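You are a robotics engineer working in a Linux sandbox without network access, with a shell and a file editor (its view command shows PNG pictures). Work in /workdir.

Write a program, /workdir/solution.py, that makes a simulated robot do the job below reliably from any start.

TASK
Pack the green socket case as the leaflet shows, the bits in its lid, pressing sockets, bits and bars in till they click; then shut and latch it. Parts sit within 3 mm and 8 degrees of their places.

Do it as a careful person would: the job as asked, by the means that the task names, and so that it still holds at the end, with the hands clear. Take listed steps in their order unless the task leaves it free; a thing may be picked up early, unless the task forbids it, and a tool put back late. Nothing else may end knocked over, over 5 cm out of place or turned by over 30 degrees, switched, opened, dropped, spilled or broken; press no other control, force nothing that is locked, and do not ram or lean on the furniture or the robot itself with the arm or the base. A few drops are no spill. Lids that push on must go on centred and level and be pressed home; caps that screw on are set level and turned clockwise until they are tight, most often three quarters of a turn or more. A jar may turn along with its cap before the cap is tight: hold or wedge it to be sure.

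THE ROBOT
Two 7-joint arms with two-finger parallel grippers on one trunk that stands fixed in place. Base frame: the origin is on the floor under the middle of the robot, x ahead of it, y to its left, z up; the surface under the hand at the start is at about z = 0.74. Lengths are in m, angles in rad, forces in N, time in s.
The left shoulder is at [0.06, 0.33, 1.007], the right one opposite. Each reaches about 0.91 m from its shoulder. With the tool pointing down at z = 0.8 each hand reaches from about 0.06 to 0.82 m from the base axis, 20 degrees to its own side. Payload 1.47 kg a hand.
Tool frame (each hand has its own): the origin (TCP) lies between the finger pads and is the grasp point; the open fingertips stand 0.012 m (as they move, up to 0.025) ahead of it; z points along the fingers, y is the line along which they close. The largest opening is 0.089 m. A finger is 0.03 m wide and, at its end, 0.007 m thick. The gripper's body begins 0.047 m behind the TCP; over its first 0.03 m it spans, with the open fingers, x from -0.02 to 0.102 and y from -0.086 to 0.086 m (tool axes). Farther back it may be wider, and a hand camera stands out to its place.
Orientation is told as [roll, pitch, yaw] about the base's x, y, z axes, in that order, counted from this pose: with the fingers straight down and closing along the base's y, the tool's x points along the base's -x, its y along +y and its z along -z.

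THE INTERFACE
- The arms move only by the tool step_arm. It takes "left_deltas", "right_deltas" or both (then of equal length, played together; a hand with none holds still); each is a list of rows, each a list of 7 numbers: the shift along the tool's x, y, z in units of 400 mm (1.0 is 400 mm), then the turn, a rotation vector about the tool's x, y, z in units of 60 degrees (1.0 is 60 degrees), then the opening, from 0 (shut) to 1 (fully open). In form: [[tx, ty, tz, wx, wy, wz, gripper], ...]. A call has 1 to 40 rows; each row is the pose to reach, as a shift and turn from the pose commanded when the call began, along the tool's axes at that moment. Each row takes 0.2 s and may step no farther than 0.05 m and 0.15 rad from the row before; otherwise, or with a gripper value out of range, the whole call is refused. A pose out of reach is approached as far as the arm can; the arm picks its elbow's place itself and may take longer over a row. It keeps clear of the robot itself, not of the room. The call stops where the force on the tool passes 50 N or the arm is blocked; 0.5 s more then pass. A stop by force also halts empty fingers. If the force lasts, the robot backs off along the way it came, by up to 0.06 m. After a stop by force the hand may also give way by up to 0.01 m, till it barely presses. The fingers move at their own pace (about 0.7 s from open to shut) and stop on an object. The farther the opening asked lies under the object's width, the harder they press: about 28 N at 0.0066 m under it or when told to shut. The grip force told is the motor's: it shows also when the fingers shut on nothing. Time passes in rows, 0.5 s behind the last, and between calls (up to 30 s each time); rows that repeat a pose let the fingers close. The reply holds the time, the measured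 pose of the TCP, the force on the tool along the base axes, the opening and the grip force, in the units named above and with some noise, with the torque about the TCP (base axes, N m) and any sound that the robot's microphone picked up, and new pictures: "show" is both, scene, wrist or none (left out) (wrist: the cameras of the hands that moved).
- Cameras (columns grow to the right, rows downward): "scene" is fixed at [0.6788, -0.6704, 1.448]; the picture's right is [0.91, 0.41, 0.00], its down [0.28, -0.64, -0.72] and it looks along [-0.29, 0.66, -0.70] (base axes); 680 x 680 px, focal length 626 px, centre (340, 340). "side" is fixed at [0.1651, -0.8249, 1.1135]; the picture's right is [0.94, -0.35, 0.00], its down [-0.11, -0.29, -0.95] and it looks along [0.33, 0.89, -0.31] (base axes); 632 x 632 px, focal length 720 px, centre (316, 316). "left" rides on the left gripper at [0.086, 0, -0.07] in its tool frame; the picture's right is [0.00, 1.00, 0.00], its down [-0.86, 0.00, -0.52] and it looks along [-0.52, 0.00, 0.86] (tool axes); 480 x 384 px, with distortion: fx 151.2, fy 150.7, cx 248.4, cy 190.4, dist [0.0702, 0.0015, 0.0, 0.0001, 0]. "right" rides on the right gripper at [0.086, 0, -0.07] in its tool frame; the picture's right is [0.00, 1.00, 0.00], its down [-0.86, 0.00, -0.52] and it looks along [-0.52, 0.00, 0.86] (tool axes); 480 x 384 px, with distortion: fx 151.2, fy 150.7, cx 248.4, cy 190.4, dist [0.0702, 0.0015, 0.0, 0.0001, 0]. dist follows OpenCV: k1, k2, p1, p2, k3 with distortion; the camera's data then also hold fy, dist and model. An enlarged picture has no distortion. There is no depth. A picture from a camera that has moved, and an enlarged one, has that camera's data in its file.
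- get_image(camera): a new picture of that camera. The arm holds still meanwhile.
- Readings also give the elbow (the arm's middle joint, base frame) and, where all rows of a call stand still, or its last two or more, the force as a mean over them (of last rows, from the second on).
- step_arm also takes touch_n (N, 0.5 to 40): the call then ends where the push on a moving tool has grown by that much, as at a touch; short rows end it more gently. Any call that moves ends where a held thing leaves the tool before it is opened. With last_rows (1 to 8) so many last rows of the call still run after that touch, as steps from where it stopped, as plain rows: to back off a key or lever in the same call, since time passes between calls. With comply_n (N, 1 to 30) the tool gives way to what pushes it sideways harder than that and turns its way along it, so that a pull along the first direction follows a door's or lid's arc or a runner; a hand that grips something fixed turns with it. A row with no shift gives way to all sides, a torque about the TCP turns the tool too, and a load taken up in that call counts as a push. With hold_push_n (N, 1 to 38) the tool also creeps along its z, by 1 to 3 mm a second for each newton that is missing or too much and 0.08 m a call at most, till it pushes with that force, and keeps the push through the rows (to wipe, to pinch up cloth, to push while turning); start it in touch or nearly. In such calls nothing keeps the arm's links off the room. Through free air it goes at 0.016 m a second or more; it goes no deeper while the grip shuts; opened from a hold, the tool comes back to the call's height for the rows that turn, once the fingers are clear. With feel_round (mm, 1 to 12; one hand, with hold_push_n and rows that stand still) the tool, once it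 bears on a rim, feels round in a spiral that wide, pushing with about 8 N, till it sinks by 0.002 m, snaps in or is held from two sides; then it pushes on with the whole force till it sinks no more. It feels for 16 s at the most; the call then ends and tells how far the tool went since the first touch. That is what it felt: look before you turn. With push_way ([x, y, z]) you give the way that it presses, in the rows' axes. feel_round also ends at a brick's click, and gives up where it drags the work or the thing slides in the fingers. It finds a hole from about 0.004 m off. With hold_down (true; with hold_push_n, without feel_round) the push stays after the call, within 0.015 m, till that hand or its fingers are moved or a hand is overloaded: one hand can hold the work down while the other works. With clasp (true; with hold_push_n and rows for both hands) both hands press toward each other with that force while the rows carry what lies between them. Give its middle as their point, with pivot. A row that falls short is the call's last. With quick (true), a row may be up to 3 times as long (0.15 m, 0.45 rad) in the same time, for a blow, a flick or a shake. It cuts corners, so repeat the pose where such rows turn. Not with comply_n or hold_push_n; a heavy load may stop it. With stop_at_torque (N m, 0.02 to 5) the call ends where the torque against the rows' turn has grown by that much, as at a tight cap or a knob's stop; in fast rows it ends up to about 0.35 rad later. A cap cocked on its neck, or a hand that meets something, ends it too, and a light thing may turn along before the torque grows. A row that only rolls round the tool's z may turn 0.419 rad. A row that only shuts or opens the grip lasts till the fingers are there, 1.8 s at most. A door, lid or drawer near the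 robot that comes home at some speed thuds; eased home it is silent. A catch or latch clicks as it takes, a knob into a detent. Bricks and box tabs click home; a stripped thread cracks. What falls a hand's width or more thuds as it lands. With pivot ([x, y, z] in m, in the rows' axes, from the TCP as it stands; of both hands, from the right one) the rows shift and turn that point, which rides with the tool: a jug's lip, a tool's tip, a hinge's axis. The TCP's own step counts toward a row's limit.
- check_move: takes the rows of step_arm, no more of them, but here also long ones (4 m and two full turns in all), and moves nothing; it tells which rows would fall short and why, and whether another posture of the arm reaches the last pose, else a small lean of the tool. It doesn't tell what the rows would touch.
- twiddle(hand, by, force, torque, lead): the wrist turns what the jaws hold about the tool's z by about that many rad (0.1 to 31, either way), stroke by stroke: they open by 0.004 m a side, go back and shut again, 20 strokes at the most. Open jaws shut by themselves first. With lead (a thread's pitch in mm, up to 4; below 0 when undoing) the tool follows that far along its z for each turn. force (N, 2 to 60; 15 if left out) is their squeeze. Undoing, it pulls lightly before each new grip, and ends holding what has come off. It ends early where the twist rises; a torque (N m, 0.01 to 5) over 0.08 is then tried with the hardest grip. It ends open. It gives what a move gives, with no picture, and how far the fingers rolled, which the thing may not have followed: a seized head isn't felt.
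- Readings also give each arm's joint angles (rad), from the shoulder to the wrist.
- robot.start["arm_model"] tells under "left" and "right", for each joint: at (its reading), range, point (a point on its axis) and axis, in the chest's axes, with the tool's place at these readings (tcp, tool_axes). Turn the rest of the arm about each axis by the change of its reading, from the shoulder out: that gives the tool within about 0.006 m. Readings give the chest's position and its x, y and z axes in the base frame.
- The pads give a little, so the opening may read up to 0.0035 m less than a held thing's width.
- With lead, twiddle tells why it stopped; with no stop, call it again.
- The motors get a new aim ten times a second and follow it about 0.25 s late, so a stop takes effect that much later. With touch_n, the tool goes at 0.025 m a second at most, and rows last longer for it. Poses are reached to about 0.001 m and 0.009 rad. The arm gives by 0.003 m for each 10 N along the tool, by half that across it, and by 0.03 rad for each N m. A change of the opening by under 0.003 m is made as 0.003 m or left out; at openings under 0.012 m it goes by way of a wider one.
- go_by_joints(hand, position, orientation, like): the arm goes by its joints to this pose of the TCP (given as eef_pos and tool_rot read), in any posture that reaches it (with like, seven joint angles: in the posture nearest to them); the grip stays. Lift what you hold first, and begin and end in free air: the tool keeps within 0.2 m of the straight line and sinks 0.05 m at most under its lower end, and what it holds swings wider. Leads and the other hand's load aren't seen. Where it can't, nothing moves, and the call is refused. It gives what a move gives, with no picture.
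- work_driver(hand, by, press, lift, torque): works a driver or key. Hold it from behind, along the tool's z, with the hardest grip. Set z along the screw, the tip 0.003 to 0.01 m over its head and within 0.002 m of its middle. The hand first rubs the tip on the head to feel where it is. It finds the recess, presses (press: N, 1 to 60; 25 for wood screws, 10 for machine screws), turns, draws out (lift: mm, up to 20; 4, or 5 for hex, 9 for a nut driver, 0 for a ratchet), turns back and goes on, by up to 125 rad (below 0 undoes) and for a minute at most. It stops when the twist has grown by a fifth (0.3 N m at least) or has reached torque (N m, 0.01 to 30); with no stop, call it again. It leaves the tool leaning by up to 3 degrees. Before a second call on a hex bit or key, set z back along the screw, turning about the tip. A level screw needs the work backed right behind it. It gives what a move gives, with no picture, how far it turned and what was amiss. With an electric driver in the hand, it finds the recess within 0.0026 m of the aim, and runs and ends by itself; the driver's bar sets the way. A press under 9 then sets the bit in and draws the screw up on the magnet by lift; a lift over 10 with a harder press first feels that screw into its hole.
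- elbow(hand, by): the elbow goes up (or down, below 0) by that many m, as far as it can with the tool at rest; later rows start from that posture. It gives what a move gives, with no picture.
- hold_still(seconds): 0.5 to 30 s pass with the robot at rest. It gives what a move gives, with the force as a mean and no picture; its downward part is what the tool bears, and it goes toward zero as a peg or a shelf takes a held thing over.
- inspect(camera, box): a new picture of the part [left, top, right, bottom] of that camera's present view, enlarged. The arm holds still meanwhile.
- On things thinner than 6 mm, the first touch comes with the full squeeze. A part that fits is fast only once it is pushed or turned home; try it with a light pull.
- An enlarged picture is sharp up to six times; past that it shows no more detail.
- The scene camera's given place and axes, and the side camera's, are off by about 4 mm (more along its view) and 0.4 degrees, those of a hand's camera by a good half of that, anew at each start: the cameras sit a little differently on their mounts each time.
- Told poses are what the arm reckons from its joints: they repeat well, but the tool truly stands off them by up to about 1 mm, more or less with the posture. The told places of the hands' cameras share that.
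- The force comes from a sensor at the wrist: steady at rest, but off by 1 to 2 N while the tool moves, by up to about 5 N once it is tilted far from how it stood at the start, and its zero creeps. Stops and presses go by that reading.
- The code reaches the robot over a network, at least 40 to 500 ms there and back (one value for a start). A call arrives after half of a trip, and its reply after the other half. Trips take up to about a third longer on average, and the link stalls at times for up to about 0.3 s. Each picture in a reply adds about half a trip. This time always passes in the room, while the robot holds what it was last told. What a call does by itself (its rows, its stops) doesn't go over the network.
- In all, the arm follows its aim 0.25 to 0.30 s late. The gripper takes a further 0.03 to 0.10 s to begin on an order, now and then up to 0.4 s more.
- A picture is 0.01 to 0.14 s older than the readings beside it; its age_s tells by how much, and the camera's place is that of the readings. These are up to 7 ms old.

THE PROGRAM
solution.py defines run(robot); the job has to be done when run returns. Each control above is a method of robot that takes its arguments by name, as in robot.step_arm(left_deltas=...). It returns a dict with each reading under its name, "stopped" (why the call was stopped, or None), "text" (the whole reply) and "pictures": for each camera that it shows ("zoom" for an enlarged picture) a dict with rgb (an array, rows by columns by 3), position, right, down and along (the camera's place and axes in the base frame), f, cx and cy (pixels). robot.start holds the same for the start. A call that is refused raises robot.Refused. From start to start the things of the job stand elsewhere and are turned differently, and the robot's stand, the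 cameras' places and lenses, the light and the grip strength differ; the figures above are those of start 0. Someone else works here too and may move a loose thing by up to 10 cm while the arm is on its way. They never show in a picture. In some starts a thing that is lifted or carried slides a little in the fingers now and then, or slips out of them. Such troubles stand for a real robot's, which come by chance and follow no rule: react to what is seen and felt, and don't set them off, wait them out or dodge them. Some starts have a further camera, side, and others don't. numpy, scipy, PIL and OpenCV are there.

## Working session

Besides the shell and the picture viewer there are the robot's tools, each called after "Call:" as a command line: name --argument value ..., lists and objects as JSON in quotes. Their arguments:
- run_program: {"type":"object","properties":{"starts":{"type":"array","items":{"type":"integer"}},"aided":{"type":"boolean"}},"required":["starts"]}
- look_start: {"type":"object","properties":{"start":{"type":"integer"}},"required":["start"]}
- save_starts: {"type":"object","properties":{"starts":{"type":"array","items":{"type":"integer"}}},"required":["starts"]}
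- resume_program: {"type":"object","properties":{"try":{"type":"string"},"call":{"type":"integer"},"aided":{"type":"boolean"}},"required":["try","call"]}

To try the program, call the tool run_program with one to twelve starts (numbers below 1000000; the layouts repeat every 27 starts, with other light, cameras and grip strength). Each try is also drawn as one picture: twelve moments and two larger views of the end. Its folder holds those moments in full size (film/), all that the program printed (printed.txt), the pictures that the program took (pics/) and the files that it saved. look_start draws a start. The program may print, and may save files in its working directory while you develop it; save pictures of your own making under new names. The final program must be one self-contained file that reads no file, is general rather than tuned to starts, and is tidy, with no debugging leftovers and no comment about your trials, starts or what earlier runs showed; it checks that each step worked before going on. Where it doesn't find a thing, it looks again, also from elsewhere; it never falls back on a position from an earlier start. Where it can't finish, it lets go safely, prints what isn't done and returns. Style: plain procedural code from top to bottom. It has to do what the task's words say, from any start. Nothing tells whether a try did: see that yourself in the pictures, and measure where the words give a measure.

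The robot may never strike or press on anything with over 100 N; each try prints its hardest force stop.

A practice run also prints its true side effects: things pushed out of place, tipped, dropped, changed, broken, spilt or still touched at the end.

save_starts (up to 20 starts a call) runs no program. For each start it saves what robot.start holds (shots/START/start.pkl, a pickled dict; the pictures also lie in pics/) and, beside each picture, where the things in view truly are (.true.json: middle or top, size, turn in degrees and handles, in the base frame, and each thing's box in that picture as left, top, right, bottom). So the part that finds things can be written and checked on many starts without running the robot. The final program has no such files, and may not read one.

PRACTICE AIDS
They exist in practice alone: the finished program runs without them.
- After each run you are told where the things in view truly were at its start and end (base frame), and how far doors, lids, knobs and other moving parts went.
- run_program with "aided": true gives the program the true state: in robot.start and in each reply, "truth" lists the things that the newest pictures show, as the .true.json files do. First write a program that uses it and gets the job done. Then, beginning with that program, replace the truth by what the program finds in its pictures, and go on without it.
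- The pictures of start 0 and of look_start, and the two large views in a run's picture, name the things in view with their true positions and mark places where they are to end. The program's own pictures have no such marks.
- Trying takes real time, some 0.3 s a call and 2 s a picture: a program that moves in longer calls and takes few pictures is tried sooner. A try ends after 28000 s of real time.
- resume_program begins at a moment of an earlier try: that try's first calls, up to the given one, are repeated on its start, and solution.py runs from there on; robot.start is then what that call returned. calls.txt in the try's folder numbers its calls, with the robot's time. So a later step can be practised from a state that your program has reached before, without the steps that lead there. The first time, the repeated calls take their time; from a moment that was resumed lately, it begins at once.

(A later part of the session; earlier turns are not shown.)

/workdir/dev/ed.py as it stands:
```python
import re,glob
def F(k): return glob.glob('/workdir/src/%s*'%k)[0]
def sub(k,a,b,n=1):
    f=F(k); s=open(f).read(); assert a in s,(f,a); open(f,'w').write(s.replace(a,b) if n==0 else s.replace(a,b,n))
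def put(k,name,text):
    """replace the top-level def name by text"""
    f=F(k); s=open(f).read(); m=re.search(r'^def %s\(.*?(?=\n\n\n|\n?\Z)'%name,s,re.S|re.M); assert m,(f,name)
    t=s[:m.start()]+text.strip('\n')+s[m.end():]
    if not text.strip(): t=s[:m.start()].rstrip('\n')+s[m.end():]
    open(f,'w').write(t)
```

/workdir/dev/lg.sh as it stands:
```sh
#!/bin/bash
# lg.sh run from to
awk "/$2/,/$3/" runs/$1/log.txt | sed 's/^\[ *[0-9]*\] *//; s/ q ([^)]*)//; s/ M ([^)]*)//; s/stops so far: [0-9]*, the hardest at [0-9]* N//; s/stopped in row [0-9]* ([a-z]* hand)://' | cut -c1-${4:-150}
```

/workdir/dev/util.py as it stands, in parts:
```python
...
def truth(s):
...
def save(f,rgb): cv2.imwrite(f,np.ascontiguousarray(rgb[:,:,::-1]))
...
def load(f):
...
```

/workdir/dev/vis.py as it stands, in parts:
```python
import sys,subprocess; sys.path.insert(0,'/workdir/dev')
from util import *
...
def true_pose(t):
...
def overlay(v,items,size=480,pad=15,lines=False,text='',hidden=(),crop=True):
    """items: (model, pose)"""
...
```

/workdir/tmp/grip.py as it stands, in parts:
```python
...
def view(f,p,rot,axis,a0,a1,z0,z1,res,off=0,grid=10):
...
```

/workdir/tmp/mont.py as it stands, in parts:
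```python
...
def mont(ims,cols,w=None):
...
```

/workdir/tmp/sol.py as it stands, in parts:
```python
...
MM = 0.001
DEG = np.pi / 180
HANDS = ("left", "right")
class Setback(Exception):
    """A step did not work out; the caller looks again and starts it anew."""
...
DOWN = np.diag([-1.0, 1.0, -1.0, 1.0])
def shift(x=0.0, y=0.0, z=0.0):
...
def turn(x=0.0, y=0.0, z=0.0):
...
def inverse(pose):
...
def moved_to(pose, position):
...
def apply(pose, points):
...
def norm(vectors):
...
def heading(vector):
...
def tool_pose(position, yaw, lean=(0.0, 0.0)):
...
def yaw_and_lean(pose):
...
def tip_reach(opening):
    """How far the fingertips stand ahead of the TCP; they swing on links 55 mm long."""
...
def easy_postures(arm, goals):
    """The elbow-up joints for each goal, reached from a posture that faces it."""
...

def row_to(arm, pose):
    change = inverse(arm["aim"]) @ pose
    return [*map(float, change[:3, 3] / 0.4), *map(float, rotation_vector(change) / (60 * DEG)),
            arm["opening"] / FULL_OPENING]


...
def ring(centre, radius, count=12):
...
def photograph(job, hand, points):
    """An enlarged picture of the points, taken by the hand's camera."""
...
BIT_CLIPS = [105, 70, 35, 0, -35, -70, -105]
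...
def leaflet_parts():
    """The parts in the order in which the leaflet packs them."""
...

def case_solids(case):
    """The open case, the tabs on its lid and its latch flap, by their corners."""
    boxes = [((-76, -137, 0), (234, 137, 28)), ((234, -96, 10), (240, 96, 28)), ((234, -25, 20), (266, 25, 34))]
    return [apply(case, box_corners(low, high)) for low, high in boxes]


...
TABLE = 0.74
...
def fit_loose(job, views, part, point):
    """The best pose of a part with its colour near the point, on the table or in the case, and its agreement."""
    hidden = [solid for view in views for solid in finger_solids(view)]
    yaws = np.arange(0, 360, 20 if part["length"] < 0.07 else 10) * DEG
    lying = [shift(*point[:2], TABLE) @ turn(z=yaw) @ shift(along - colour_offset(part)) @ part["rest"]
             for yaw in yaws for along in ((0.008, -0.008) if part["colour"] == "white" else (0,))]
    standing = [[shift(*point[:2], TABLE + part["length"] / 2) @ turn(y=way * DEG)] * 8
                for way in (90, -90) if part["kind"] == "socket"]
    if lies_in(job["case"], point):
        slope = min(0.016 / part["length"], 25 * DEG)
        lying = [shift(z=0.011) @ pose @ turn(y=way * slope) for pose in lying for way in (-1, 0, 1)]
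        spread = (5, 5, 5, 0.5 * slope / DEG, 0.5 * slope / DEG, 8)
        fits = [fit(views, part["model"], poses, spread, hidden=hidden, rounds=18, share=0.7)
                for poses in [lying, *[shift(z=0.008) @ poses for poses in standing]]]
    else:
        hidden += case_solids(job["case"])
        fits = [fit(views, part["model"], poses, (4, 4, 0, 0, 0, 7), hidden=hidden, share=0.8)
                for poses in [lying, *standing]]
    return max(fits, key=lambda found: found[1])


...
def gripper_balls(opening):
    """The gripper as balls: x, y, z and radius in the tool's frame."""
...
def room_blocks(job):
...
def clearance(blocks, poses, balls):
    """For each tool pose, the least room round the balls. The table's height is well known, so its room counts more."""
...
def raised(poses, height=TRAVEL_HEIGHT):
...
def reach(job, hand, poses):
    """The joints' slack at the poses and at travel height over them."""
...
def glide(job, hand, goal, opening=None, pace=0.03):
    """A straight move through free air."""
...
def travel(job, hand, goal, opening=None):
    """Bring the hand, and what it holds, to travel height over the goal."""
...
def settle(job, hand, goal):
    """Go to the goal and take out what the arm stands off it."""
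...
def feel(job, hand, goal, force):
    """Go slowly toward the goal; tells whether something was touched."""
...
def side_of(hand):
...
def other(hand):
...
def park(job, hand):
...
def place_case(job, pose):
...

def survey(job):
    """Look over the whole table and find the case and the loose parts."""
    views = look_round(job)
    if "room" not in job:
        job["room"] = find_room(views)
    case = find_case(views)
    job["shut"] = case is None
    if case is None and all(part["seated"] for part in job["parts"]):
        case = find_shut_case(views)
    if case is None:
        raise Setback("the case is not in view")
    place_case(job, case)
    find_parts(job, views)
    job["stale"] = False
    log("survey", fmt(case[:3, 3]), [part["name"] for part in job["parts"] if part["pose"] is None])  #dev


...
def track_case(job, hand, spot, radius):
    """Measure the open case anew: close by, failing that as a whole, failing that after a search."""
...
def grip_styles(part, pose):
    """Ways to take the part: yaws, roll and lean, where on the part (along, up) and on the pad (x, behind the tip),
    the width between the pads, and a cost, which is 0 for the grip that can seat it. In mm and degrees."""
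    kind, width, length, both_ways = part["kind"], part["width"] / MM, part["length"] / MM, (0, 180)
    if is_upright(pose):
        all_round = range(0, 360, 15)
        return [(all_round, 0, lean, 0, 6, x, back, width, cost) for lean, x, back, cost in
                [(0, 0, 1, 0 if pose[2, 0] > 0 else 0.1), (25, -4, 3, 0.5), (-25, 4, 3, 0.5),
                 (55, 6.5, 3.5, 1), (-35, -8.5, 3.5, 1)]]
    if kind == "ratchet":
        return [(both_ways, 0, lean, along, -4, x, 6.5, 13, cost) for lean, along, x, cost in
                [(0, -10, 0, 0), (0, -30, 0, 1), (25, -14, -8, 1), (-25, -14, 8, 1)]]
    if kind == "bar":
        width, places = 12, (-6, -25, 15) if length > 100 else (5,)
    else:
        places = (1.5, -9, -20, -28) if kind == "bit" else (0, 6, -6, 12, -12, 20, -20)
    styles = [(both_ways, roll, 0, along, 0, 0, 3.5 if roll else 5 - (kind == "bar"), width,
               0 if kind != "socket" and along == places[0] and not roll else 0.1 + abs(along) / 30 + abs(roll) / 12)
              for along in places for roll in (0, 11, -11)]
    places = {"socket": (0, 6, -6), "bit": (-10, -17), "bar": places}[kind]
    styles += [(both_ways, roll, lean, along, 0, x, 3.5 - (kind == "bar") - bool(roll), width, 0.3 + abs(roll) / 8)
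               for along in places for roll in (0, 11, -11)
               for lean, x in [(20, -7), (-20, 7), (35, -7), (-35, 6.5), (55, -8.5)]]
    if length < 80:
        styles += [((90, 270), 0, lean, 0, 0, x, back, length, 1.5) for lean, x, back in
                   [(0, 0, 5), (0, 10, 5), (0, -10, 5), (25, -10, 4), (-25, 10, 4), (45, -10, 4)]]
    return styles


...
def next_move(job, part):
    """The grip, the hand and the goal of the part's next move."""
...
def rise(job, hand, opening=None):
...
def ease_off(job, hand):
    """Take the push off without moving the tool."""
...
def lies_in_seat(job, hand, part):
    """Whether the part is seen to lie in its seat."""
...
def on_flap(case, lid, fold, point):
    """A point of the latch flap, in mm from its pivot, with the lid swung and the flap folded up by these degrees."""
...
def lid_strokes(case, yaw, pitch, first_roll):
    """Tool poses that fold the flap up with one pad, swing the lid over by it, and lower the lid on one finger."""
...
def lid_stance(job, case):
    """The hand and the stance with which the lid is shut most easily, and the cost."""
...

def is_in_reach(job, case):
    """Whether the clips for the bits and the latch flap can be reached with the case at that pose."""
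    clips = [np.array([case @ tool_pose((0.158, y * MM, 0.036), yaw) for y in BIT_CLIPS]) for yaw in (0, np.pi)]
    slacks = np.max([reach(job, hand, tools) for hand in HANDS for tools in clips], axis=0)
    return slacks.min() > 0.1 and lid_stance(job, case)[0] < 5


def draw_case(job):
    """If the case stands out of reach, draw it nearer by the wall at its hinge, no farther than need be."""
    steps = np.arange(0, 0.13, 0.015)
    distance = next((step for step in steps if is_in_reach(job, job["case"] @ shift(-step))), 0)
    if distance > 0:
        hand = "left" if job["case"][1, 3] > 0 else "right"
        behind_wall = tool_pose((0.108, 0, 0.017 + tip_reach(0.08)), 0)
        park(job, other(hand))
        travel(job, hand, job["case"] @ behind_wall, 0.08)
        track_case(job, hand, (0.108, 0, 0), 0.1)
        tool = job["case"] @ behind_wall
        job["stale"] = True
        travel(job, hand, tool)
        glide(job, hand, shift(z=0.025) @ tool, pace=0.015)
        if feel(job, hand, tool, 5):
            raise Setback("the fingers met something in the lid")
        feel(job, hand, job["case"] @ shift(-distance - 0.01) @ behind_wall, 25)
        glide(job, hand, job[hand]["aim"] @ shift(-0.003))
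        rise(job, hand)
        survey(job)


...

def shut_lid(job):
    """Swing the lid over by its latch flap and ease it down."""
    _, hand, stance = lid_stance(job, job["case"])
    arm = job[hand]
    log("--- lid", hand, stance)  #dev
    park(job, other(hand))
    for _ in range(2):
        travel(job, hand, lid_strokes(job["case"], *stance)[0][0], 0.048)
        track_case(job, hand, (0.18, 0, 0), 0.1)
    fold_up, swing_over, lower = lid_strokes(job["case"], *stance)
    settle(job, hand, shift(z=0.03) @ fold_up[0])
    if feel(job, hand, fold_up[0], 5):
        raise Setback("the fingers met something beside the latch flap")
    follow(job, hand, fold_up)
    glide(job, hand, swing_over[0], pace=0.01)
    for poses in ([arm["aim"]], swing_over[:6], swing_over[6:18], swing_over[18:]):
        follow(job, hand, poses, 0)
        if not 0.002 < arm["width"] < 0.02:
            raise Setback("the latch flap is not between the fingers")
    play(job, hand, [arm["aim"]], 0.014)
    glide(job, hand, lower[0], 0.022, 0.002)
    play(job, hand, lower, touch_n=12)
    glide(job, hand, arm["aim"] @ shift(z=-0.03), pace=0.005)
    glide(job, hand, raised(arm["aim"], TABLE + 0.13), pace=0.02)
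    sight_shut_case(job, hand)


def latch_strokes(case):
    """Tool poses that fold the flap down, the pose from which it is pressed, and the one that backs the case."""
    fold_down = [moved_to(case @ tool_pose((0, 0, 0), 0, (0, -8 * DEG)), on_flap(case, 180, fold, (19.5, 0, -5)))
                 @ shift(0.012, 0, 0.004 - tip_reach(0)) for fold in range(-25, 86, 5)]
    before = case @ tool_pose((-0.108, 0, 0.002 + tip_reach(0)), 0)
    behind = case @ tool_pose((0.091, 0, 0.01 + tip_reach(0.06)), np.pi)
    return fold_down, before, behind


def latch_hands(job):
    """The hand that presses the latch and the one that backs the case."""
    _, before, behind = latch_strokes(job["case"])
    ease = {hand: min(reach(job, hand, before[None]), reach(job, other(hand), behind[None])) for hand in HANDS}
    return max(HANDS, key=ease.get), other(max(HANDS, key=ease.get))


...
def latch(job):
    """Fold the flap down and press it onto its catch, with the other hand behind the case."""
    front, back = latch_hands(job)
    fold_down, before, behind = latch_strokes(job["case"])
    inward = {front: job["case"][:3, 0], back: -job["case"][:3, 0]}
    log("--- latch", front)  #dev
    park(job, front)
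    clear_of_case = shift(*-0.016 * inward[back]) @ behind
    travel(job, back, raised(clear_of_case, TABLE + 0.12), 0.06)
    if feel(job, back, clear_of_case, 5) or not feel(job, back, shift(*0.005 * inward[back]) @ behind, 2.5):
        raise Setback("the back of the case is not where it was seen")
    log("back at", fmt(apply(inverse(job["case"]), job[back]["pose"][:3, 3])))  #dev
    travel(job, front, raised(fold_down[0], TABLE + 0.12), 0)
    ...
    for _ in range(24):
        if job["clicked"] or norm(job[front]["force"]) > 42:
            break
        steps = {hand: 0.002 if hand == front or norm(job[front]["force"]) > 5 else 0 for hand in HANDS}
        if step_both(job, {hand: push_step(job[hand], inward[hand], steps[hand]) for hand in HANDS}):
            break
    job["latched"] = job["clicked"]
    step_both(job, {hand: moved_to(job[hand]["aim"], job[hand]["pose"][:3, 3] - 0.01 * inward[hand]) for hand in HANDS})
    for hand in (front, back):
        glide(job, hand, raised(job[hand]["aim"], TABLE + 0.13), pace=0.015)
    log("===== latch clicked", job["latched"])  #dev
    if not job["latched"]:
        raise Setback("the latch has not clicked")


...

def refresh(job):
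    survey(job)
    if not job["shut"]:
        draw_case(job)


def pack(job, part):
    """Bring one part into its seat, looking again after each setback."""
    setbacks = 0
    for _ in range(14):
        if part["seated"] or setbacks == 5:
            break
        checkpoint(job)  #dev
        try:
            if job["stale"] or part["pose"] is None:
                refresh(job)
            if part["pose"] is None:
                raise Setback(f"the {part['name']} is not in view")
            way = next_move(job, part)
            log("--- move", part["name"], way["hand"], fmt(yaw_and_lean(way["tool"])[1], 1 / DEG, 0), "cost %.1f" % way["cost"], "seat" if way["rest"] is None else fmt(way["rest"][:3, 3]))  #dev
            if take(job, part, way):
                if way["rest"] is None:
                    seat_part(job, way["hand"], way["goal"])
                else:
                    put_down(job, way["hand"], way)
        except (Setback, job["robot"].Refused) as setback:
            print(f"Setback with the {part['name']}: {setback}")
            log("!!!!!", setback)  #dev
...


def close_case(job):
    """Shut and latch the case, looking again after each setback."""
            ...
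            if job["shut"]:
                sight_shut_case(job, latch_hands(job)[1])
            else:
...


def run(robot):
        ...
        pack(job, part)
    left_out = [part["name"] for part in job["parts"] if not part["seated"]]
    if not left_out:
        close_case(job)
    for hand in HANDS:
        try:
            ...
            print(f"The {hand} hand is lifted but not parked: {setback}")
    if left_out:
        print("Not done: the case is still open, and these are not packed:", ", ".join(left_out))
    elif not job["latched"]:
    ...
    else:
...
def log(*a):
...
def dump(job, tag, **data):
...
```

```bash
cd /workdir && cat > tmp/e2.py <<'EOF'
import sys; sys.path.insert(0,'/workdir/dev')
from ed import *
put('80','latch_strokes','''
def latch_strokes(case, roll):
    """Tool poses that fold the flap down, the pose from which it is pressed, and the one that backs the case."""
    def shut_fingers(tip, pitch):
        return moved_to(case, tip) @ turn(x=roll * DEG) @ turn(y=pitch * DEG) @ DOWN @ shift(z=-tip_reach(0))

    fold_down = [shut_fingers(on_flap(case, 180, fold, (19.5, 0, -5)), -8) @ shift(0.012, 0, 0.004)
                 for fold in range(-25, 86, 5)]
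    before = shut_fingers(apply(case, (-0.108, 0, 0.002 + 0.006 * np.sin(abs(roll) * DEG))), 0)
    behind = case @ tool_pose((0.091, 0, 0.01 + tip_reach(0.06)), np.pi)
    return fold_down, before, behind
''')
put('80','latch_hands','''
def latch_stance(job):
    """The hand that presses the latch, and how far it rolls to its own side to keep clear of the other arm."""
    options = []
    for hand, lean in itertools.product(HANDS, (0, 15, 30)):
        fold_down, before, behind = latch_strokes(job["case"], -lean * side_of(hand))
        tools = {hand: np.array([raised(fold_down[0], TABLE + 0.13), before]), other(hand): behind[None]}
        slacks = [reach(job, each, poses).min() for each, poses in tools.items()]
        spines = [arm_line(job[each], poses) for each, poses in tools.items()]
        apart = norm(spines[0][:, None] - spines[1]).min()
        options.append((min(*slacks, 6 * (apart - 0.12), 0.3) - lean / 1000, hand, -lean * side_of(hand)))
    log("latch options", options)  #dev
    return max(options)[1:]
''')
sub('20','''def row_to(''','''def arm_line(arm, tools):
    """Points along the arm, from the shoulder to the fingers, with the tool at each of these poses."""
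    places = np.concatenate([easy_postures(arm, tools)[2], tools[:, None, :3, 3]], axis=1)
    return np.linspace(places[:, :-1], places[:, 1:], 8).reshape(-1, 3)


def row_to(''')
sub('80','''    front, back = latch_hands(job)
    fold_down, before, behind = latch_strokes(job["case"])
''','''    front, roll = latch_stance(job)
    back = other(front)
    fold_down, before, behind = latch_strokes(job["case"], roll)
''')
sub('80','''    for hand in (front, back):
        glide(job, hand, raised(job[hand]["aim"], TABLE + 0.13), pace=0.015)
''','''    for hand in (back, front):
        glide(job, hand, raised(job[hand]["aim"], TABLE + 0.13), pace=0.015)
    park(job, front)
''')
sub('90','latch_hands(job)[1]','other(latch_stance(job)[0])')
sub('60','''        return [(both_ways, 0, lean, along, -4, x, 6.5, 13, cost) for lean, along, x, cost in
                [(0, -10, 0, 0), (0, -30, 0, 1), (25, -14, -8, 1), (-25, -14, 8, 1)]]
''','''        return [(both_ways, roll, lean, along, -4, x, 4 if roll else 6.5, 13, cost) for roll, lean, along, x, cost in
                [(0, 0, -10, 0, 0), (0, 0, -30, 0, 1), (0, 25, -14, -8, 1), (0, -25, -14, 8, 1),
                 (12, 0, -10, 0, 1.2), (-12, 0, -10, 0, 1.2)]]
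''')
EOF
python3 tmp/e2.py; cat > tmp/s3.py <<'EOF'
import sys; sys.path.insert(0,'/workdir/dev')
from vis import *
import pickle
def state(f):
    job=pickle.load(open(f,'rb')); M={p['name']:p['model'] for p in leaflet_parts()}
    for p in job['parts']: p['model']=M[p['name']]
    return job
job=state('/workdir/runs/017_start3/k0177.pkl')
L=[]; sol.log=lambda *a: L.append(a)
for s in range(27):
    t=[x for x in truth(s) if 'case' in x['name']][0] if not isinstance(truth(s),dict) else truth(s)['green socket case']
    job['case']=true_pose(t); r=latch_stance(job); print(s,r,'%.2f'%max(L[-1][1])[0],end=' | ')
print()
for x in (.35,.45,.53):
    for y in (0,.1,.15,.2,.25):
        job['case']=shift(x,y,.74); r=latch_stance(job); print(x,y,r,'%.2f'%max(L[-1][1])[0],end=' | ')
    print()
job=state(sorted(glob.glob('/workdir/runs/017_start5/k*.pkl'))[1])
r=[p for p in job['parts'] if p['name']=='ratchet'][0]
t=time.time(); w=next_move(job,r); print(time.time()-t,w['hand'],w['cost'],yaw_and_lean(w['tool']),w['rest'][:3,3],heading(w['rest'][:,0]))
EOF
timeout 300 python3 tmp/s3.py
```

```text
0 ('right', 15) 0.27 | 1 ('right', 15) 0.20 | 2 ('left', 0) 0.28 | 3 ('left', -30) 0.26 | 4 ('left', -15) 0.20 | 5 ('right', 15) 0.25 | 6 ('left', -15) 0.20 | 7 ('right', 0) 0.22 | 8 ('left', -15) 0.21 | 9 ('right', 15) 0.18 | 10 ('left', -30) 0.21 | 11 ('left', -15) 0.21 | 12 ('right', 15) 0.25 | 13 ('left', 0) 0.19 | 14 ('left', -30) 0.15 | 15 ('left', 0) 0.28 | 16 ('left', -15) 0.24 | 17 ('left', -15) 0.24 | 18 ('right', 30) 0.16 | 19 ('left', -15) 0.25 | 20 ('left', -15) 0.18 | 21 ('right', 15) 0.25 | 22 ('left', -15) 0.21 | 23 ('left', -15) 0.18 | 24 ('left', -15) 0.25 | 25 ('left', 0) 0.21 | 26 ('left', -15) 0.18 | 
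0.35 0 ('right', 15) 0.25 | 0.35 0.1 ('left', 0) 0.30 | 0.35 0.15 ('left', 0) 0.30 | 0.35 0.2 ('right', 30) 0.27 | 0.35 0.25 ('right', 30) 0.25 | 
0.45 0 ('left', -15) 0.19 | 0.45 0.1 ('left', 0) 0.20 | 0.45 0.15 ('left', 0) 0.24 | 0.45 0.2 ('right', 30) 0.21 | 0.45 0.25 ('right', 30) 0.20 | 
0.53 0 ('left', -15) 0.18 | 0.53 0.1 ('left', -30) 0.22 | 0.53 0.15 ('right', 15) 0.04 | 0.53 0.2 ('right', 30) 0.19 | 0.53 0.25 ('right', 30) 0.13 | 
0.2809116840362549 right 4.765138802430737 (np.float64(-1.5089690578774826), array([ 0.21, -0.  ])) [ 0.57 -0.27  0.75] -1.5089690578774826
```

```bash
cd /workdir && bash dev/lg.sh 017_start26 "move orange" "===== orange" 170 | head -40; echo; bash dev/lg.sh 017_start18 "survey" "===== 19" 170 | grep -v calibrate | head -64
```

```text
--- move orange bit right (0 0) cost 3.6 (520.0 -192.0 748.6)
#134 t186 l n1 (656.4 104.8 863.6) (-180 -0 0) err (-0.8 0.6 -1.4) F (-0.1 -0.2 -0.6) w 0.0/0.0 g23  
#135 t189 l n0 (299.4 500.4 1029.9) (132 -0 0) err (-0.6 0.4 -0.1) F (0.3 -0.2 0.2) w 0.0/0.0 g23  
#136 t190 l n1 (300.1 500.5 1030.0) (132 -0 0) err (0.1 0.5 0.0) F (0.2 -0.2 0.1) w 0.0/0.0 g23  
#137 t192 r n0 (655.0 -202.1 864.8) (-150 0 -0) err (-0.0 0.4 -0.2) F (-0.9 0.2 0.3) w 59.7/60.0 g0  
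#138 t193 r n2 (654.8 -202.2 835.1) (-150 0 -0) err (-0.2 0.3 0.1) F (-0.3 0.1 0.5) w 29.7/29.3 g0  
sight orange bit (-0.2 -0.2 0.0) 1.0 deg 0.82
#140 t195 r n3 (654.9 -202.1 798.2) (-149 0 -0) err (0.1 0.6 -0.4) F (-0.3 0.0 0.0) w 29.7/29.3 g0  
#141 t198 r n11 (654.9 -202.3 768.1) (-149 0 -0) err (0.1 0.4 -0.5) F (-0.3 0.2 0.3) w 29.7/29.3 g0 {'touch_n': 5} 
#142 t199 r n1 (654.9 -202.3 768.1) (-149 0 -0) err (0.1 0.4 -0.5) F (-0.4 0.1 0.1) w 0.0/0.0 g23  
#143 t200 r n1 (654.9 -202.3 768.1) (-149 0 -0) err (0.1 0.4 -0.5) F (-0.3 0.1 0.1) w 28.9/29.3 g0  
!!!!! the fingers did not close on the orange bit
#144 t201 l n1 (300.1 500.5 1030.0) (132 -0 0) err (0.1 0.5 0.0) F (0.1 -0.2 0.0) w 0.0/0.0 g23  
#145 t202 r n5 (654.7 -202.6 834.5) (-149 0 -0) err (-0.1 0.1 -0.5) F (-0.2 -0.2 0.1) w 28.9/29.3 g0  
--- move orange bit right (0 20) cost 3.9 (520.0 -192.0 748.6)
#146 t205 r n4 (664.1 -197.0 835.1) (-149 0 20) err (0.1 0.2 0.1) F (-0.4 0.2 0.0) w 28.9/29.3 g0  
sight orange bit (7.9 -2.7 0.0) 68.7 deg 0.00
!!!!! the orange bit is not where it was
#148 t207 l n1 (300.1 500.5 1030.0) (132 -0 0) err (0.1 0.5 0.0) F (0.0 -0.2 0.1) w 0.0/0.0 g23  
#149 t207 r n1 (664.0 -197.2 834.9) (-149 0 20) err (0.0 -0.0 -0.1) F (-0.6 0.0 0.3) w 28.9/29.3 g0  
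#150 t208 r n1 (663.4 -197.1 865.7) (-149 0 20) err (-0.6 0.1 0.7) F (-0.4 0.3 0.5) w 28.9/29.3 g0  
#151 t211 r n0 (299.8 -500.2 1030.3) (-132 0 0) err (-0.2 -0.2 0.3) F (-0.1 0.2 0.4) w 28.9/29.3 g0  
#152 t211 r n1 (299.9 -500.2 1030.4) (-132 0 0) err (-0.1 -0.2 0.4) F (-0.1 0.2 0.5) w 28.9/29.3 g0  
#153 t213 l n0 (570.1 160.9 1020.5) (90 0 10) err (0.1 -1.3 0.5) F (0.0 -0.1 0.1) w 0.0/0.0 g23  
#154 t215 l n1 (570.0 162.6 1020.0) (90 0 10) err (-0.0 0.4 0.0) F (-0.2 -0.2 0.0) w 59.9/60.0 g0  
calibrate left (0.4 -1.4 -0.4) 0.89
#162 t217 l n0 (569.4 443.6 1019.2) (90 0 10) err (-0.6 1.4 -0.8) F (-0.3 0.0 0.0) w 59.9/60.0 g0  
#163 t218 l n1 (569.9 442.4 1019.9) (90 -0 10) err (-0.1 0.2 -0.1) F (-0.1 -0.2 0.2) w 59.9/60.0 g0  
calibrate left (0.3 -1.4 -0.3) 0.85
#171 t222 l n0 (300.5 500.0 1029.8) (132 -0 0) err (0.5 0.0 -0.2) F (-0.1 -0.3 0.1) w 59.9/60.0 g0  
#172 t224 l n1 (300.5 500.0 1029.8) (132 -0 0) err (0.5 0.0 -0.2) F (0.0 -0.3 0.1) w 59.9/60.0 g0  
#173 t226 r n0 (570.0 -163.3 1019.6) (-90 -0 10) err (-0.3 -1.5 -0.4) F (-0.9 0.1 0.1) w 28.9/29.3 g0  
#174 t228 r n1 (569.8 -161.5 1019.5) (-90 -0 10) err (-0.5 0.3 -0.5) F (-0.6 0.1 0.2) w 59.9/60.0 g0  
calibrate right (-1.0 -0.9 -0.7) 0.83
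#182 t231 r n0 (570.2 -442.5 1019.9) (-90 -0 10) err (-0.1 -0.7 -0.1) F (-0.4 0.4 -0.1) w 59.9/60.0 g0  
#183 t232 r n1 (570.0 -442.0 1019.9) (-90 -0 10) err (-0.3 -0.2 -0.1) F (-0.4 0.2 -0.1) w 59.9/60.0 g0  
calibrate right (-1.0 -0.9 -0.7) 0.81
case score 0.86
match 10 mm socket (62)
match 11 mm socket (62 60) orange bit (77 0)

survey (517.5 -43.7 740.0) []
#41 t57 r n0 (626.0 -39.4 864.9) (3 -0 0) err (0.6 -1.0 -0.1) F (-0.1 0.1 -0.1) w 60.1/60.0 g0  
#42 t59 r n2 (625.2 -38.1 835.0) (3 -0 0) err (-0.2 0.3 0.0) F (-0.1 0.1 0.0) w 80.0/80.0 g0  
case (1.0 1.4 -0.7) -0.1 deg 0.83
#44 t60 r n1 (626.2 -37.3 835.1) (3 -0 0) err (-0.2 -0.2 0.1) F (-0.1 0.1 0.1) w 80.0/80.0 g0  
#45 t62 r n3 (626.5 -37.1 797.0) (3 -0 0) err (0.1 -0.0 0.3) F (-0.2 0.1 -0.2) w 80.0/80.0 g0  
#46 t64 r n9 (626.8 -37.4 771.8) (3 -0 0) err (0.4 -0.3 0.1) F (-0.1 0.2 -0.1) w 80.0/80.0 g0 {'touch_n': 5} 
#47 t68 r n14 (588.5 -39.7 773.7) (3 -0 -0) err (2.1 -0.7 2.0) F (2.9 -0.4 1.7) w 80.0/80.0 g0 {'touch_n': 25} 
#48 t68 r n1 (589.4 -38.1 771.6) (3 -0 0) err (-0.0 0.7 -0.1) F (-0.1 0.2 -0.1) w 80.0/80.0 g0  
#49 t70 r n5 (589.5 -38.7 835.2) (3 -0 0) err (0.1 0.1 0.2) F (-0.2 -0.1 -0.6) w 80.0/80.0 g0  
#50 t71 r n1 (589.2 -39.2 864.5) (3 -0 0) err (-0.2 -0.4 -0.5) F (-0.4 0.0 -0.2) w 80.0/80.0 g0  
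#51 t73 r n0 (299.6 -500.4 1030.6) (-132 0 0) err (-0.4 -0.4 0.6) F (0.0 0.0 0.0) w 80.0/80.0 g0  
#52 t74 r n1 (299.9 -500.4 1030.8) (-132 -0 0) err (-0.1 -0.4 0.8) F (-0.1 0.2 0.0) w 80.0/80.0 g0  
#53 t76 l n0 (569.6 160.9 1019.1) (90 0 10) err (-0.2 -1.0 -0.9) F (-0.1 -0.3 -0.4) w 60.1/60.0 g0  
#54 t76 l n1 (570.0 161.9 1019.9) (90 0 10) err (0.2 -0.0 -0.1) F (-0.1 -0.1 -0.1) w 60.1/60.0 g0  
#62 t80 l n0 (570.1 440.9 1019.5) (90 -0 10) err (0.3 -1.0 -0.5) F (-0.2 -0.2 0.0) w 60.1/60.0 g0  
#63 t82 l n1 (570.2 442.1 1019.7) (90 0 10) err (0.4 0.2 -0.3) F (-0.2 0.0 -0.2) w 60.1/60.0 g0  
#71 t85 l n0 (300.5 499.8 1029.9) (132 0 -0) err (0.5 -0.2 -0.1) F (-0.2 0.0 -0.1) w 60.1/60.0 g0  
#72 t87 l n1 (300.4 499.9 1029.9) (132 0 -0) err (0.4 -0.1 -0.1) F (-0.3 -0.2 -0.1) w 60.1/60.0 g0  
#73 t89 r n0 (570.4 -164.0 1019.9) (-90 -0 10) err (0.1 -1.9 -0.1) F (-0.1 0.3 0.1) w 80.0/80.0 g0  
#74 t91 r n1 (570.1 -161.6 1019.9) (-90 -0 10) err (-0.2 0.5 -0.1) F (-0.2 0.1 0.1) w 60.1/60.0 g0  
#82 t94 r n0 (569.7 -442.6 1020.1) (-90 0 10) err (-0.6 -0.5 0.1) F (-0.1 0.1 -0.1) w 60.1/60.0 g0  
#83 t95 r n1 (569.9 -442.1 1020.1) (-90 0 10) err (-0.4 -0.0 0.1) F (-0.1 0.4 0.0) w 60.1/60.0 g0  
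case score 0.86
match 10 mm socket (47 65 55) ratchet (0 0 82) red bit (70 55 0)
match 11 mm socket (63 56) orange bit (46 74)
match 12 mm socket (52 66) yellow bit (71 48)
match 13 mm socket (48 63) green bit (66 53)
match 14 mm socket (53 55) blue bit (67 0)
match 15 mm socket (49 52) purple bit (70 0)
match 17 mm socket (62)
match 19 mm socket (0 0 0 0 56 0 0 0 0) long bar (73 0 0 0 0 0 0 0 0) short bar (63 62 0 0 0 0 0 0 0) white bit (46 49 67 0 0 0 0 0 0)
survey (489.3 -45.1 740.0) []
--- move 19 mm socket left (0 0) cost 1.6 seat
#91 t126 r n0 (299.6 -500.0 1030.1) (-132 -0 0) err (-0.4 0.0 0.1) F (-0.2 0.2 -0.1) w 60.1/60.0 g0  
#92 t127 r n1 (299.6 -500.1 1030.4) (-132 -0 0) err (-0.4 -0.1 0.4) F (-0.2 0.1 -0.2) w 60.1/60.0 g0  
#93 t129 l n0 (388.7 52.8 865.2) (-0 0 0) err (-0.9 -0.7 0.2) F (-0.4 -0.2 0.0) w 60.1/60.0 g0  
#94 t130 l n2 (390.0 53.2 835.1) (0 0 0) err (0.4 -0.3 0.1) F (-0.4 -0.3 -0.3) w 38.1/38.0 g0  
sight 19 mm socket (-3.2 7.1 0.0) 0.0 deg 0.24
!!!!! the 19 mm socket is not where it was
#96 t131 l n1 (389.9 53.4 835.0) (0 0 0) err (0.3 -0.1 0.0) F (-0.3 -0.3 0.0) w 38.1/38.0 g0  
#97 t132 r n1 (299.6 -500.0 1030.4) (-132 -0 0) err (-0.4 0.0 0.4) F (-0.2 0.2 -0.1) w 60.1/60.0 g0  
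#98 t133 l n1 (389.8 53.8 865.2) (0 -0 0) err (0.2 0.3 0.2) F (-0.3 -0.2 -0.3) w 38.1/38.0 g0  
#99 t135 l n0 (459.3 253.0 1020.0) (90 -0 10) err (-0.5 1.1 0.0) F (-0.3 0.0 -0.2) w 38.1/38.0 g0  
#100 t136 l n1 (459.9 252.0 1020.5) (90 -0 10) err (0.1 0.1 0.5) F (-0.3 0.2 -0.3) w 60.1/60.0 g0  
#108 t140 l n0 (460.0 530.6 1019.6) (90 -0 10) err (0.2 -1.3 -0.4) F (-0.4 0.1 -0.3) w 60.1/60.0 g0  
#109 t141 l n1 (459.4 531.9 1019.7) (90 0 10) err (-0.4 -0.0 -0.3) F (-0.3 0.1 -0.3) w 60.1/60.0 g0  
#117 t145 l n0 (300.0 500.0 1030.1) (132 0 0) err (0.0 0.0 0.1) F (0.0 -0.1 -0.2) w 60.1/60.0 g0  
#118 t146 l n1 (300.8 499.7 1030.0) (132 0 0) err (0.8 -0.3 0.0) F (-0.1 0.0 -0.2) w 60.1/60.0 g0  
#119 t148 r n0 (460.4 -251.2 1020.4) (-90 -0 10) err (0.1 0.9 0.4) F (-0.1 0.1 0.0) w 60.1/60.0 g0  
#120 t148 r n1 (459.9 -251.9 1019.9) (-90 -0 10) err (-0.4 0.2 -0.1) F (-0.2 0.2 -0.1) w 60.1/60.0 g0  
#128 t152 r n0 (460.7 -530.7 1019.7) (-90 -0 10) err (0.4 1.4 -0.3) F (-0.2 0.2 -0.2) w 60.1/60.0 g0  
#129 t154 r n1 (460.0 -531.9 1019.7) (-90 -0 10) err (-0.3 0.2 -0.3) F (-0.3 0.4 -0.1) w 60.1/60.0 g0  
case score 0.89
match 10 mm socket (55 0 56) ratchet (0 81 0) red bit (68 0 0)
match 11 mm socket (52 54) orange bit (67 0)
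match 12 mm socket (52 66) yellow bit (71 51)
match 13 mm socket (50 61) green bit (64 0)
match 14 mm socket (61 64) blue bit (67 0)
match 15 mm socket (69 47) purple bit (0 71)
match 17 mm socket (70)
match 19 mm socket (0 0 0 0 0 47 0 64 50 0 0 0 0 0) long bar (59 0 0 0 0 0 0 0 0 0 0 48 0 0) short bar (48 0 56 0 0 0 0 0 0 0 0 0 0 0) white bit (0 0 46 0 0 46 46 0 68 0 
survey (488.7 -45.4 740.0) []
--- move 19 mm socket left (0 0) cost 0.0 seat
```

```bash
cd /workdir && cat >> dev/vis.py <<'EOF'

def state(f):
    import pickle
    job=pickle.load(open(f,'rb')); M={p['name']:p['model'] for p in leaflet_parts()}
    for p in job['parts']: p['model']=M[p['name']]
    return job
def views_in(f):
    d=load(f); V=([d['view']] if 'view' in d else [])+list(d.get('views',[]))
    for v in V: v['layers']={}
    return d,V
def true_case(s):
    T=truth(s); return true_pose(T['green socket case'] if isinstance(T,dict) else [x for x in T if 'case' in x['name']][0])
EOF
cat > tmp/s4.py <<'EOF'
import sys; sys.path.insert(0,'/workdir/dev')
from vis import *
sol.log=lambda *a:0
for s,c in [(18,(.5175,-.0437,2.9)),(26,(.5185,-.0005,0.2)),(14,(.5095,.0395,-3))]:
    job=state(sorted(glob.glob(f'/workdir/runs/017_start{s}/k*.pkl'))[1]); print(job['room'])
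    for back in (0,.015,.03):
        case=shift(c[0]-back,c[1],.74)@turn(z=c[2]*DEG)
        clips = [np.array([case @ tool_pose((0.158, y * MM, 0.036), yaw) for y in BIT_CLIPS]) for yaw in (0, np.pi)]
        print(s,back,np.max([reach(job, hand, tools) for hand in HANDS for tools in clips], axis=0),lid_stance(job,case))
        if back==0 and s==18:
            for stance in itertools.product((90, -90), (0, 20, -20, 35, -35), (0, 12,18)):
                poses = np.array([pose for poses in lid_strokes(case, *stance) for pose in poses[::6]])
                print('   ',stance,'%.3f'%clearance(room_blocks(job), poses, gripper_balls(0.048)).min(),np.array([reach(job, hand, poses).min() for hand in HANDS]))
EOF
timeout 300 python3 tmp/s4.py
```

```text
{'cloth': (array([ 0.32, -0.43,  0.74]), array([0.68, 0.33, 0.74])), 'wall': np.float64(0.7980000000000005), 'leaflet': (np.float64(0.6760000000000004), np.float64(-0.21399999999999952))}
18 0 [0.79 0.66 0.5  0.64 0.75 0.83 0.9 ] (np.float64(inf), 'left', (-90, -35, 0))
    (90, 0, 0) -0.037 [-1. -1.]
    (90, 0, 12) -0.024 [-1.    0.09]
    (90, 0, 18) -0.016 [-0.    0.14]
    (90, 20, 0) -0.036 [-1. -1.]
    (90, 20, 12) -0.023 [ 0.42 -1.  ]
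    (90, 20, 18) -0.015 [ 0.64 -1.  ]
    (90, -20, 0) -0.038 [-1. -1.]
    (90, -20, 12) -0.025 [-1.    0.22]
    (90, -20, 18) -0.018 [-1.    0.22]
    (90, 35, 0) -0.035 [-1. -1.]
    (90, 35, 12) -0.023 [ 0.54 -1.  ]
    (90, 35, 18) -0.016 [ 0.45 -1.  ]
    (90, -35, 0) -0.045 [-1.   -0.06]
    (90, -35, 12) -0.044 [-1.    0.22]
    (90, -35, 18) -0.029 [-1.    0.22]
    (-90, 0, 0) -0.037 [-1. -1.]
    (-90, 0, 12) -0.024 [-1.    0.28]
    (-90, 0, 18) -0.016 [0.   0.59]
    (-90, 20, 0) -0.038 [-1. -1.]
    (-90, 20, 12) -0.025 [-1.    0.29]
    (-90, 20, 18) -0.018 [-1.    0.29]
    (-90, -20, 0) -0.036 [-1. -1.]
    (-90, -20, 12) -0.023 [ 0.42 -1.  ]
    (-90, -20, 18) -0.015 [ 0.35 -1.  ]
    (-90, 35, 0) -0.045 [-1.   -0.06]
    (-90, 35, 12) -0.044 [-1.    0.16]
    (-90, 35, 18) -0.029 [-1.    0.22]
    (-90, -35, 0) -0.035 [-1. -1.]
    (-90, -35, 12) -0.023 [ 0.54 -1.  ]
    (-90, -35, 18) -0.016 [ 0.54 -1.  ]
18 0.015 [0.89 0.77 0.63 0.76 0.85 0.93 0.99] (np.float64(inf), 'left', (-90, -35, 0))
18 0.03 [0.98 0.87 0.74 0.86 0.95 1.02 1.08] (np.float64(1.0), 'right', (-90, 0, 12))
{'cloth': (array([ 0.42, -0.38,  0.74]), array([0.78, 0.38, 0.74])), 'wall': np.float64(0.8980000000000006), 'leaflet': (np.float64(0.7860000000000005), np.float64(-0.16399999999999948))}
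26 0 [0.85 0.75 0.63 0.46 0.63 0.75 0.85] (np.float64(2.0), 'left', (-90, -20, 12))
26 0.015 [0.94 0.85 0.74 0.6  0.74 0.85 0.94] (np.float64(1.545025372069515), 'left', (90, 20, 6))
26 0.03 [1.03 0.95 0.84 0.72 0.85 0.95 1.03] (np.float64(1.0022081780544043), 'right', (-90, 0, 12))
{'cloth': (array([ 0.37, -0.33,  0.74]), array([0.73, 0.43, 0.74])), 'wall': np.float64(0.8520000000000005), 'leaflet': (np.float64(0.7340000000000004), np.float64(-0.10399999999999943))}
14 0 [0.94 0.87 0.79 0.68 0.59 0.74 0.86] (np.float64(1.1997071071961771), 'left', (90, 0, 12))
14 0.015 [1.03 0.96 0.89 0.79 0.71 0.84 0.95] (np.float64(1.0), 'left', (90, 0, 12))
14 0.03 [1.11 1.05 0.98 0.89 0.81 0.93 1.04] (np.float64(0.5834606816182847), 'left', (90, 0, 6))
```

```bash
cd /workdir && bash dev/lg.sh 017_start26 "--- lid" "shut case" 150 | cut -c1-150;  bash dev/lg.sh 017_start14 "--- lid" "shut case" 150 | tail -17
```

```text
--- lid left (-90, -20, 12)
#237 t324 l n13 (756.2 6.9 834.9) (-92 12 -20) err (-0.5 0.4 -0.1) F (-0.2 0.0 0.1) w 48.3/48.0 g0  
case (0.6 -0.8 -0.6) 0.3 deg 0.63
#239 t326 l n1 (756.4 6.1 834.8) (-92 12 -20) err (-0.9 0.1 -0.2) F (-0.1 0.1 0.1) w 48.3/48.0 g0  
case (0.4 0.2 -0.3) -0.2 deg 0.63
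#241 t327 l n2 (757.2 6.2 809.0) (-92 12 -20) err (-0.5 0.1 -0.2) F (0.0 0.1 0.2) w 48.3/48.0 g0  
#242 t330 l n11 (757.3 6.0 779.1) (-92 12 -20) err (-0.4 -0.1 -0.1) F (0.0 0.0 0.2) w 48.3/48.0 g0 {'touch_n': 5} 
#243 t333 l n14 (737.7 6.1 799.0) (-92 12 -20) err (0.1 0.1 -0.1) F (0.0 0.1 0.0) w 48.3/48.0 g0  
#244 t334 l n2 (753.4 7.0 803.1) (-92 12 -20) err (-0.4 0.9 -0.3) F (-0.2 0.1 -0.1) w 48.3/48.0 g0  
#245 t336 l n1 (753.5 6.4 803.8) (-92 12 -20) err (-0.3 0.3 0.4) F (1.4 -0.3 1.1) w 10.8/0.0 g28  
#246 t338 l n6 (736.9 6.5 857.7) (-92 12 -20) err (-0.2 0.5 -0.3) F (0.6 0.1 -1.6) w 9.7/0.0 g28  
#247 t340 l n12 (638.0 5.9 950.4) (-94 27 -19) err (-0.0 0.3 1.5) F (2.5 0.4 2.6) w 9.7/0.0 g28  
#248 t345 l n18 (441.2 5.9 897.0) (-100 53 -14) err (-0.8 1.2 0.4) F (-2.2 2.8 1.1) w 6.5/0.0 g28  
#249 t346 l n1 (441.2 5.7 897.2) (-100 53 -14) err (-0.8 1.0 0.6) F (-0.9 0.0 -0.6) w 14.0/14.0 g0  
#250 t348 l n6 (447.8 5.0 904.5) (-100 53 -14) err (-0.1 0.2 -0.3) F (-1.3 0.0 -0.5) w 22.4/22.0 g0  
#251 t356 l n33 (401.6 4.9 781.9) (-100 53 -14) err (-2.6 0.3 -0.6) F (-5.9 1.3 0.8) w 22.7/22.0 g2 {'touch_n': 12} 
#252 t358 l n6 (382.2 14.8 799.4) (-100 53 -14) err (0.3 0.1 -0.5) F (-0.1 0.2 0.0) w 21.9/22.0 g0  
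#253 t360 l n4 (381.8 15.3 870.0) (-100 53 -14) err (-0.1 0.6 0.0) F (-0.2 0.0 -0.2) w 21.9/22.0 g0  
#254 t365 l n0 (516.2 70.8 929.5) (90 0 10) err (0.3 -0.2 -0.2) F (0.0 -0.2 -0.1) w 21.9/22.0 g0  
#255 t366 l n1 (516.1 71.0 929.9) (90 -0 10) err (0.2 -0.0 0.2) F (-0.1 0.0 0.1) w 59.9/60.0 g0  
shut case (513.2 -0.9 740.0) 0.2 deg score 0.83
case (-0.1 -0.0 -0.9) -0.1 deg 0.74
#176 t225 l n2 (750.8 29.0 806.3) (87 -12 -0) err (-0.1 0.2 -0.0) F (-0.2 0.3 0.3) w 47.5/48.0 g0  
#177 t228 l n11 (751.3 28.9 776.8) (87 -12 -0) err (0.4 0.1 0.5) F (-0.1 0.0 0.6) w 47.5/48.0 g0 {'touch_n': 5} 
#178 t231 l n14 (730.6 30.1 796.4) (87 -12 -0) err (-0.2 0.3 0.2) F (0.3 0.1 0.0) w 48.0/48.0 g0  
#179 t232 l n2 (747.3 29.5 801.4) (87 -12 -0) err (0.3 0.5 0.8) F (-0.3 0.3 0.1) w 47.5/48.0 g0  
#180 t234 l n1 (747.4 29.5 801.6) (87 -12 0) err (0.4 0.5 1.0) F (0.8 0.2 0.9) w 10.8/0.0 g28  
#181 t236 l n6 (731.0 30.3 855.4) (87 -12 0) err (0.7 0.4 0.2) F (2.0 1.6 -1.0) w 9.6/0.0 g28  
#182 t239 l n12 (632.1 35.3 946.9) (87 -26 -0) err (0.3 0.4 0.7) F (2.0 1.7 1.4) w 9.2/0.0 g28  
#183 t243 l n18 (436.1 45.3 895.5) (87 -52 -0) err (-0.8 0.4 0.9) F (-1.6 2.3 1.1) w 8.4/0.0 g28  
#184 t244 l n1 (436.9 44.8 894.8) (87 -52 0) err (-0.0 -0.1 0.2) F (-0.6 0.2 -0.2) w 14.4/14.0 g0  
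#185 t246 l n6 (443.0 44.4 902.8) (87 -52 -0) err (0.3 -0.2 0.0) F (-0.4 0.3 -0.3) w 21.6/22.0 g1  
#186 t254 l n33 (398.7 47.0 781.6) (87 -52 -0) err (-0.4 0.1 1.1) F (-0.3 0.6 2.1) w 21.6/22.0 g0 {'touch_n': 12} 
#187 t256 l n6 (375.5 47.8 799.2) (87 -52 -0) err (-0.0 -0.3 0.2) F (0.3 0.2 0.2) w 21.6/22.0 g0  
#188 t258 l n4 (375.4 48.5 870.3) (87 -52 -0) err (-0.1 0.4 0.3) F (0.2 0.1 0.3) w 21.6/22.0 g0  
#189 t261 l n0 (512.6 113.1 929.1) (87 -0 10) err (0.2 0.1 -0.0) F (0.1 0.0 0.6) w 21.6/22.0 g0  
#190 t262 l n1 (512.5 113.1 929.0) (87 -0 10) err (0.1 0.1 -0.1) F (0.0 0.0 0.4) w 59.5/60.0 g0  
shut case (507.1 38.9 740.0) -3.0 deg score 0.74
```

```bash
cd /workdir && cat > tmp/e3.py <<'EOF'
import sys; sys.path.insert(0,'/workdir/dev')
from ed import *
put('80','is_in_reach','''
def lid_in_reach(job, case):
    return lid_stance(job, case)[0] < 5


def clips_in_reach(job, case):
    clips = [np.array([case @ tool_pose((0.158, y * MM, 0.036), yaw) for y in BIT_CLIPS]) for yaw in (0, np.pi)]
    return np.max([reach(job, hand, tools) for hand in HANDS for tools in clips], axis=0).min() > 0.15
''')
put('80','draw_case','''
def draw_case(job, in_reach):
    """If the case stands too far off for the next step, draw it nearer by the wall at its hinge, just far enough."""
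    distance = next((step for step in np.arange(0, 0.13, 0.015) if in_reach(job, job["case"] @ shift(-step))), 0)
    if distance > 0:
        hand = "left" if job["case"][1, 3] > 0 else "right"
        behind_wall = tool_pose((0.107, 0, 0.017 + tip_reach(0.08)), 0)
        log("--- draw", distance)  #dev
        park(job, other(hand))
        for _ in range(2):
            travel(job, hand, job["case"] @ behind_wall, 0.08)
            track_case(job, hand, (0.107, 0, 0), 0.1)
        tool = job["case"] @ behind_wall
        settle(job, hand, shift(z=0.025) @ tool)
        if feel(job, hand, tool, 5):
            raise Setback("the fingers met something in the lid")
        feel(job, hand, tool @ shift(distance + 0.01), 25)
        ease_off(job, hand)
        glide(job, hand, job[hand]["aim"] @ shift(-0.003))
        place_case(job, shift(*(job[hand]["pose"] - tool)[:2, 3]) @ job["case"])
        rise(job, hand)
        track_case(job, hand, (0.107, 0, 0), 0.1)
''')
put('90','refresh','''
def check_packing(job):
    """Look whether the ratchet, which no clip holds, still lies in its seat."""
    ratchet = next(part for part in job["parts"] if part["kind"] == "ratchet")
    hand = "left" if job["case"][1, 3] > 0 else "right"
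    park(job, other(hand))
    travel(job, hand, job["case"] @ tool_pose((0.02, 0, 0.13), 0), 0.08)
    dump(job, "packed", views=[photograph(job, hand, ring(apply(job["case"], (x, y, 0.02)), 0.08)) for x in (0, 0.15) for y in (0.07, -0.07)], case=job["case"])  #dev
    if not lies_in_seat(job, hand, ratchet):
        ratchet["seated"], ratchet["pose"] = False, None
        pack(job, ratchet)
    if not ratchet["seated"]:
        raise Setback("the ratchet has left its seat")
''')
s=open(F('90')).read()
import re
a=s.index('def check_packing'); b=s.index('def pack('); c=s.index('def close_case')
s=s[:a]+s[b:c]+s[a:b]+s[c:]
s=s.replace('refresh(job)','survey(job)')
open(F('90'),'w').write(s)
sub('90','''            way = next_move(job, part)
''','''            if part["kind"] == "bit":
                draw_case(job, clips_in_reach)
            way = next_move(job, part)
''')
sub('90','''            else:
                shut_lid(job)
''','''            else:
                check_packing(job)
                draw_case(job, lid_in_reach)
                shut_lid(job)
''')
sub('90','''    left_out = [part["name"] for part in job["parts"] if not part["seated"]]
    if not left_out:
        close_case(job)
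''','''    if all(part["seated"] for part in job["parts"]):
        close_case(job)
''')
sub('90','''    if left_out:
''','''    left_out = [part["name"] for part in job["parts"] if not part["seated"]]
    if left_out:
''')
sub('40','''def case_solids(case):''','''def may_hide(case, view, point):
    """Whether the case can stand between the camera and a point beside it."""
    x, y, _ = apply(inverse(case), [view["camera"][:3, 3], point]).T
    return not (x.max() < -0.075 or x.min() > 0.266 or y.max() < -0.136 or y.min() > 0.136)


def case_solids(case):''')
sub('45','''        hidden += case_solids(job["case"])
''','''        hidden += case_solids(job["case"]) if may_hide(job["case"], views[0], point) else []
''')
sub('80','''    _, hand, stance = lid_stance(job, job["case"])
    arm = job[hand]
''','''    cost, hand, stance = lid_stance(job, job["case"])
    if np.isinf(cost):
        raise Setback("the latch flap is out of reach")
    arm = job[hand]
''')
EOF
python3 tmp/e3.py; cat > tmp/s5.py <<'EOF'
import sys; sys.path.insert(0,'/workdir/dev')
from vis import *
d,V=views_in('/workdir/runs/017_start18/d0095_sight.pkl')
job={'case':shift(.4893,-.0451,.74)@turn(z=2.9*DEG)}
p=leaflet_parts()[7]
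pose,score=fit_loose(job,V,p,np.array([.3896,.0535,.755])); print(pose[:3,3],score)
save('/workdir/tmp/s1.png',mont([overlay(V[0],[(p['model'],pose)],400,crop=False)],1,400))
EOF
timeout 100 python3 tmp/s5.py; python3 build.py
```

```text
[0.38 0.08 0.75] 0.2937348798198279
1901 lines
```

View /workdir/tmp/s1.png

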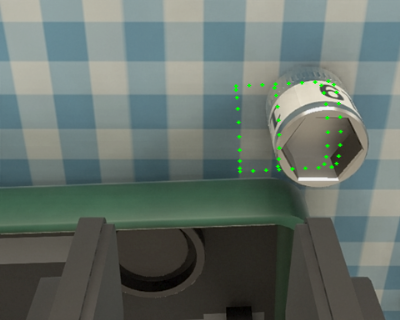

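```bash
cd /workdir && grep -A7 "move 19" runs/017_start18/log.txt | tail -7 | cut -c1-120
```

```text
[ 337]    #137 t187 r n0 (300.0 -500.6 1029.8) (-132 -0 0) err (0.0 -0.6 -0.2) F (-0.2 0.2 -0.3) w 60.1/60.0 g0 q (-0.62
[ 338]    #138 t188 r n1 (300.0 -500.6 1029.8) (-132 -0 0) err (0.0 -0.6 -0.2) F (-0.3 0.1 -0.3) w 60.1/60.0 g0 q (-0.62
[ 340]    #139 t190 l n0 (371.4 140.3 865.0) (90 0 -0) err (0.7 -0.7 0.0) F (-0.2 -0.1 -0.2) w 60.1/60.0 g0 q (0.55 -0.1
[ 342]    #140 t191 l n2 (371.0 140.9 835.3) (90 0 -0) err (0.3 -0.1 0.3) F (0.0 -0.1 -0.3) w 38.1/38.0 g0 q (0.54 -0.12
[ 344] sight 19 mm socket (0.4 1.0 0.0) 0.0 deg 0.78
[ 345]    #142 t193 l n3 (371.7 142.2 800.6) (90 0 -0) err (0.6 0.2 -0.3) F (0.2 -0.1 -0.2) w 38.1/38.0 g0 q (0.54 -0.02
[ 347]    #143 t195 l n6 (371.8 142.2 785.2) (90 0 -0) err (0.7 0.2 0.3) F (-0.3 0.0 -0.3) w 38.1/38.0 g0 q (0.54 0.03 0
```

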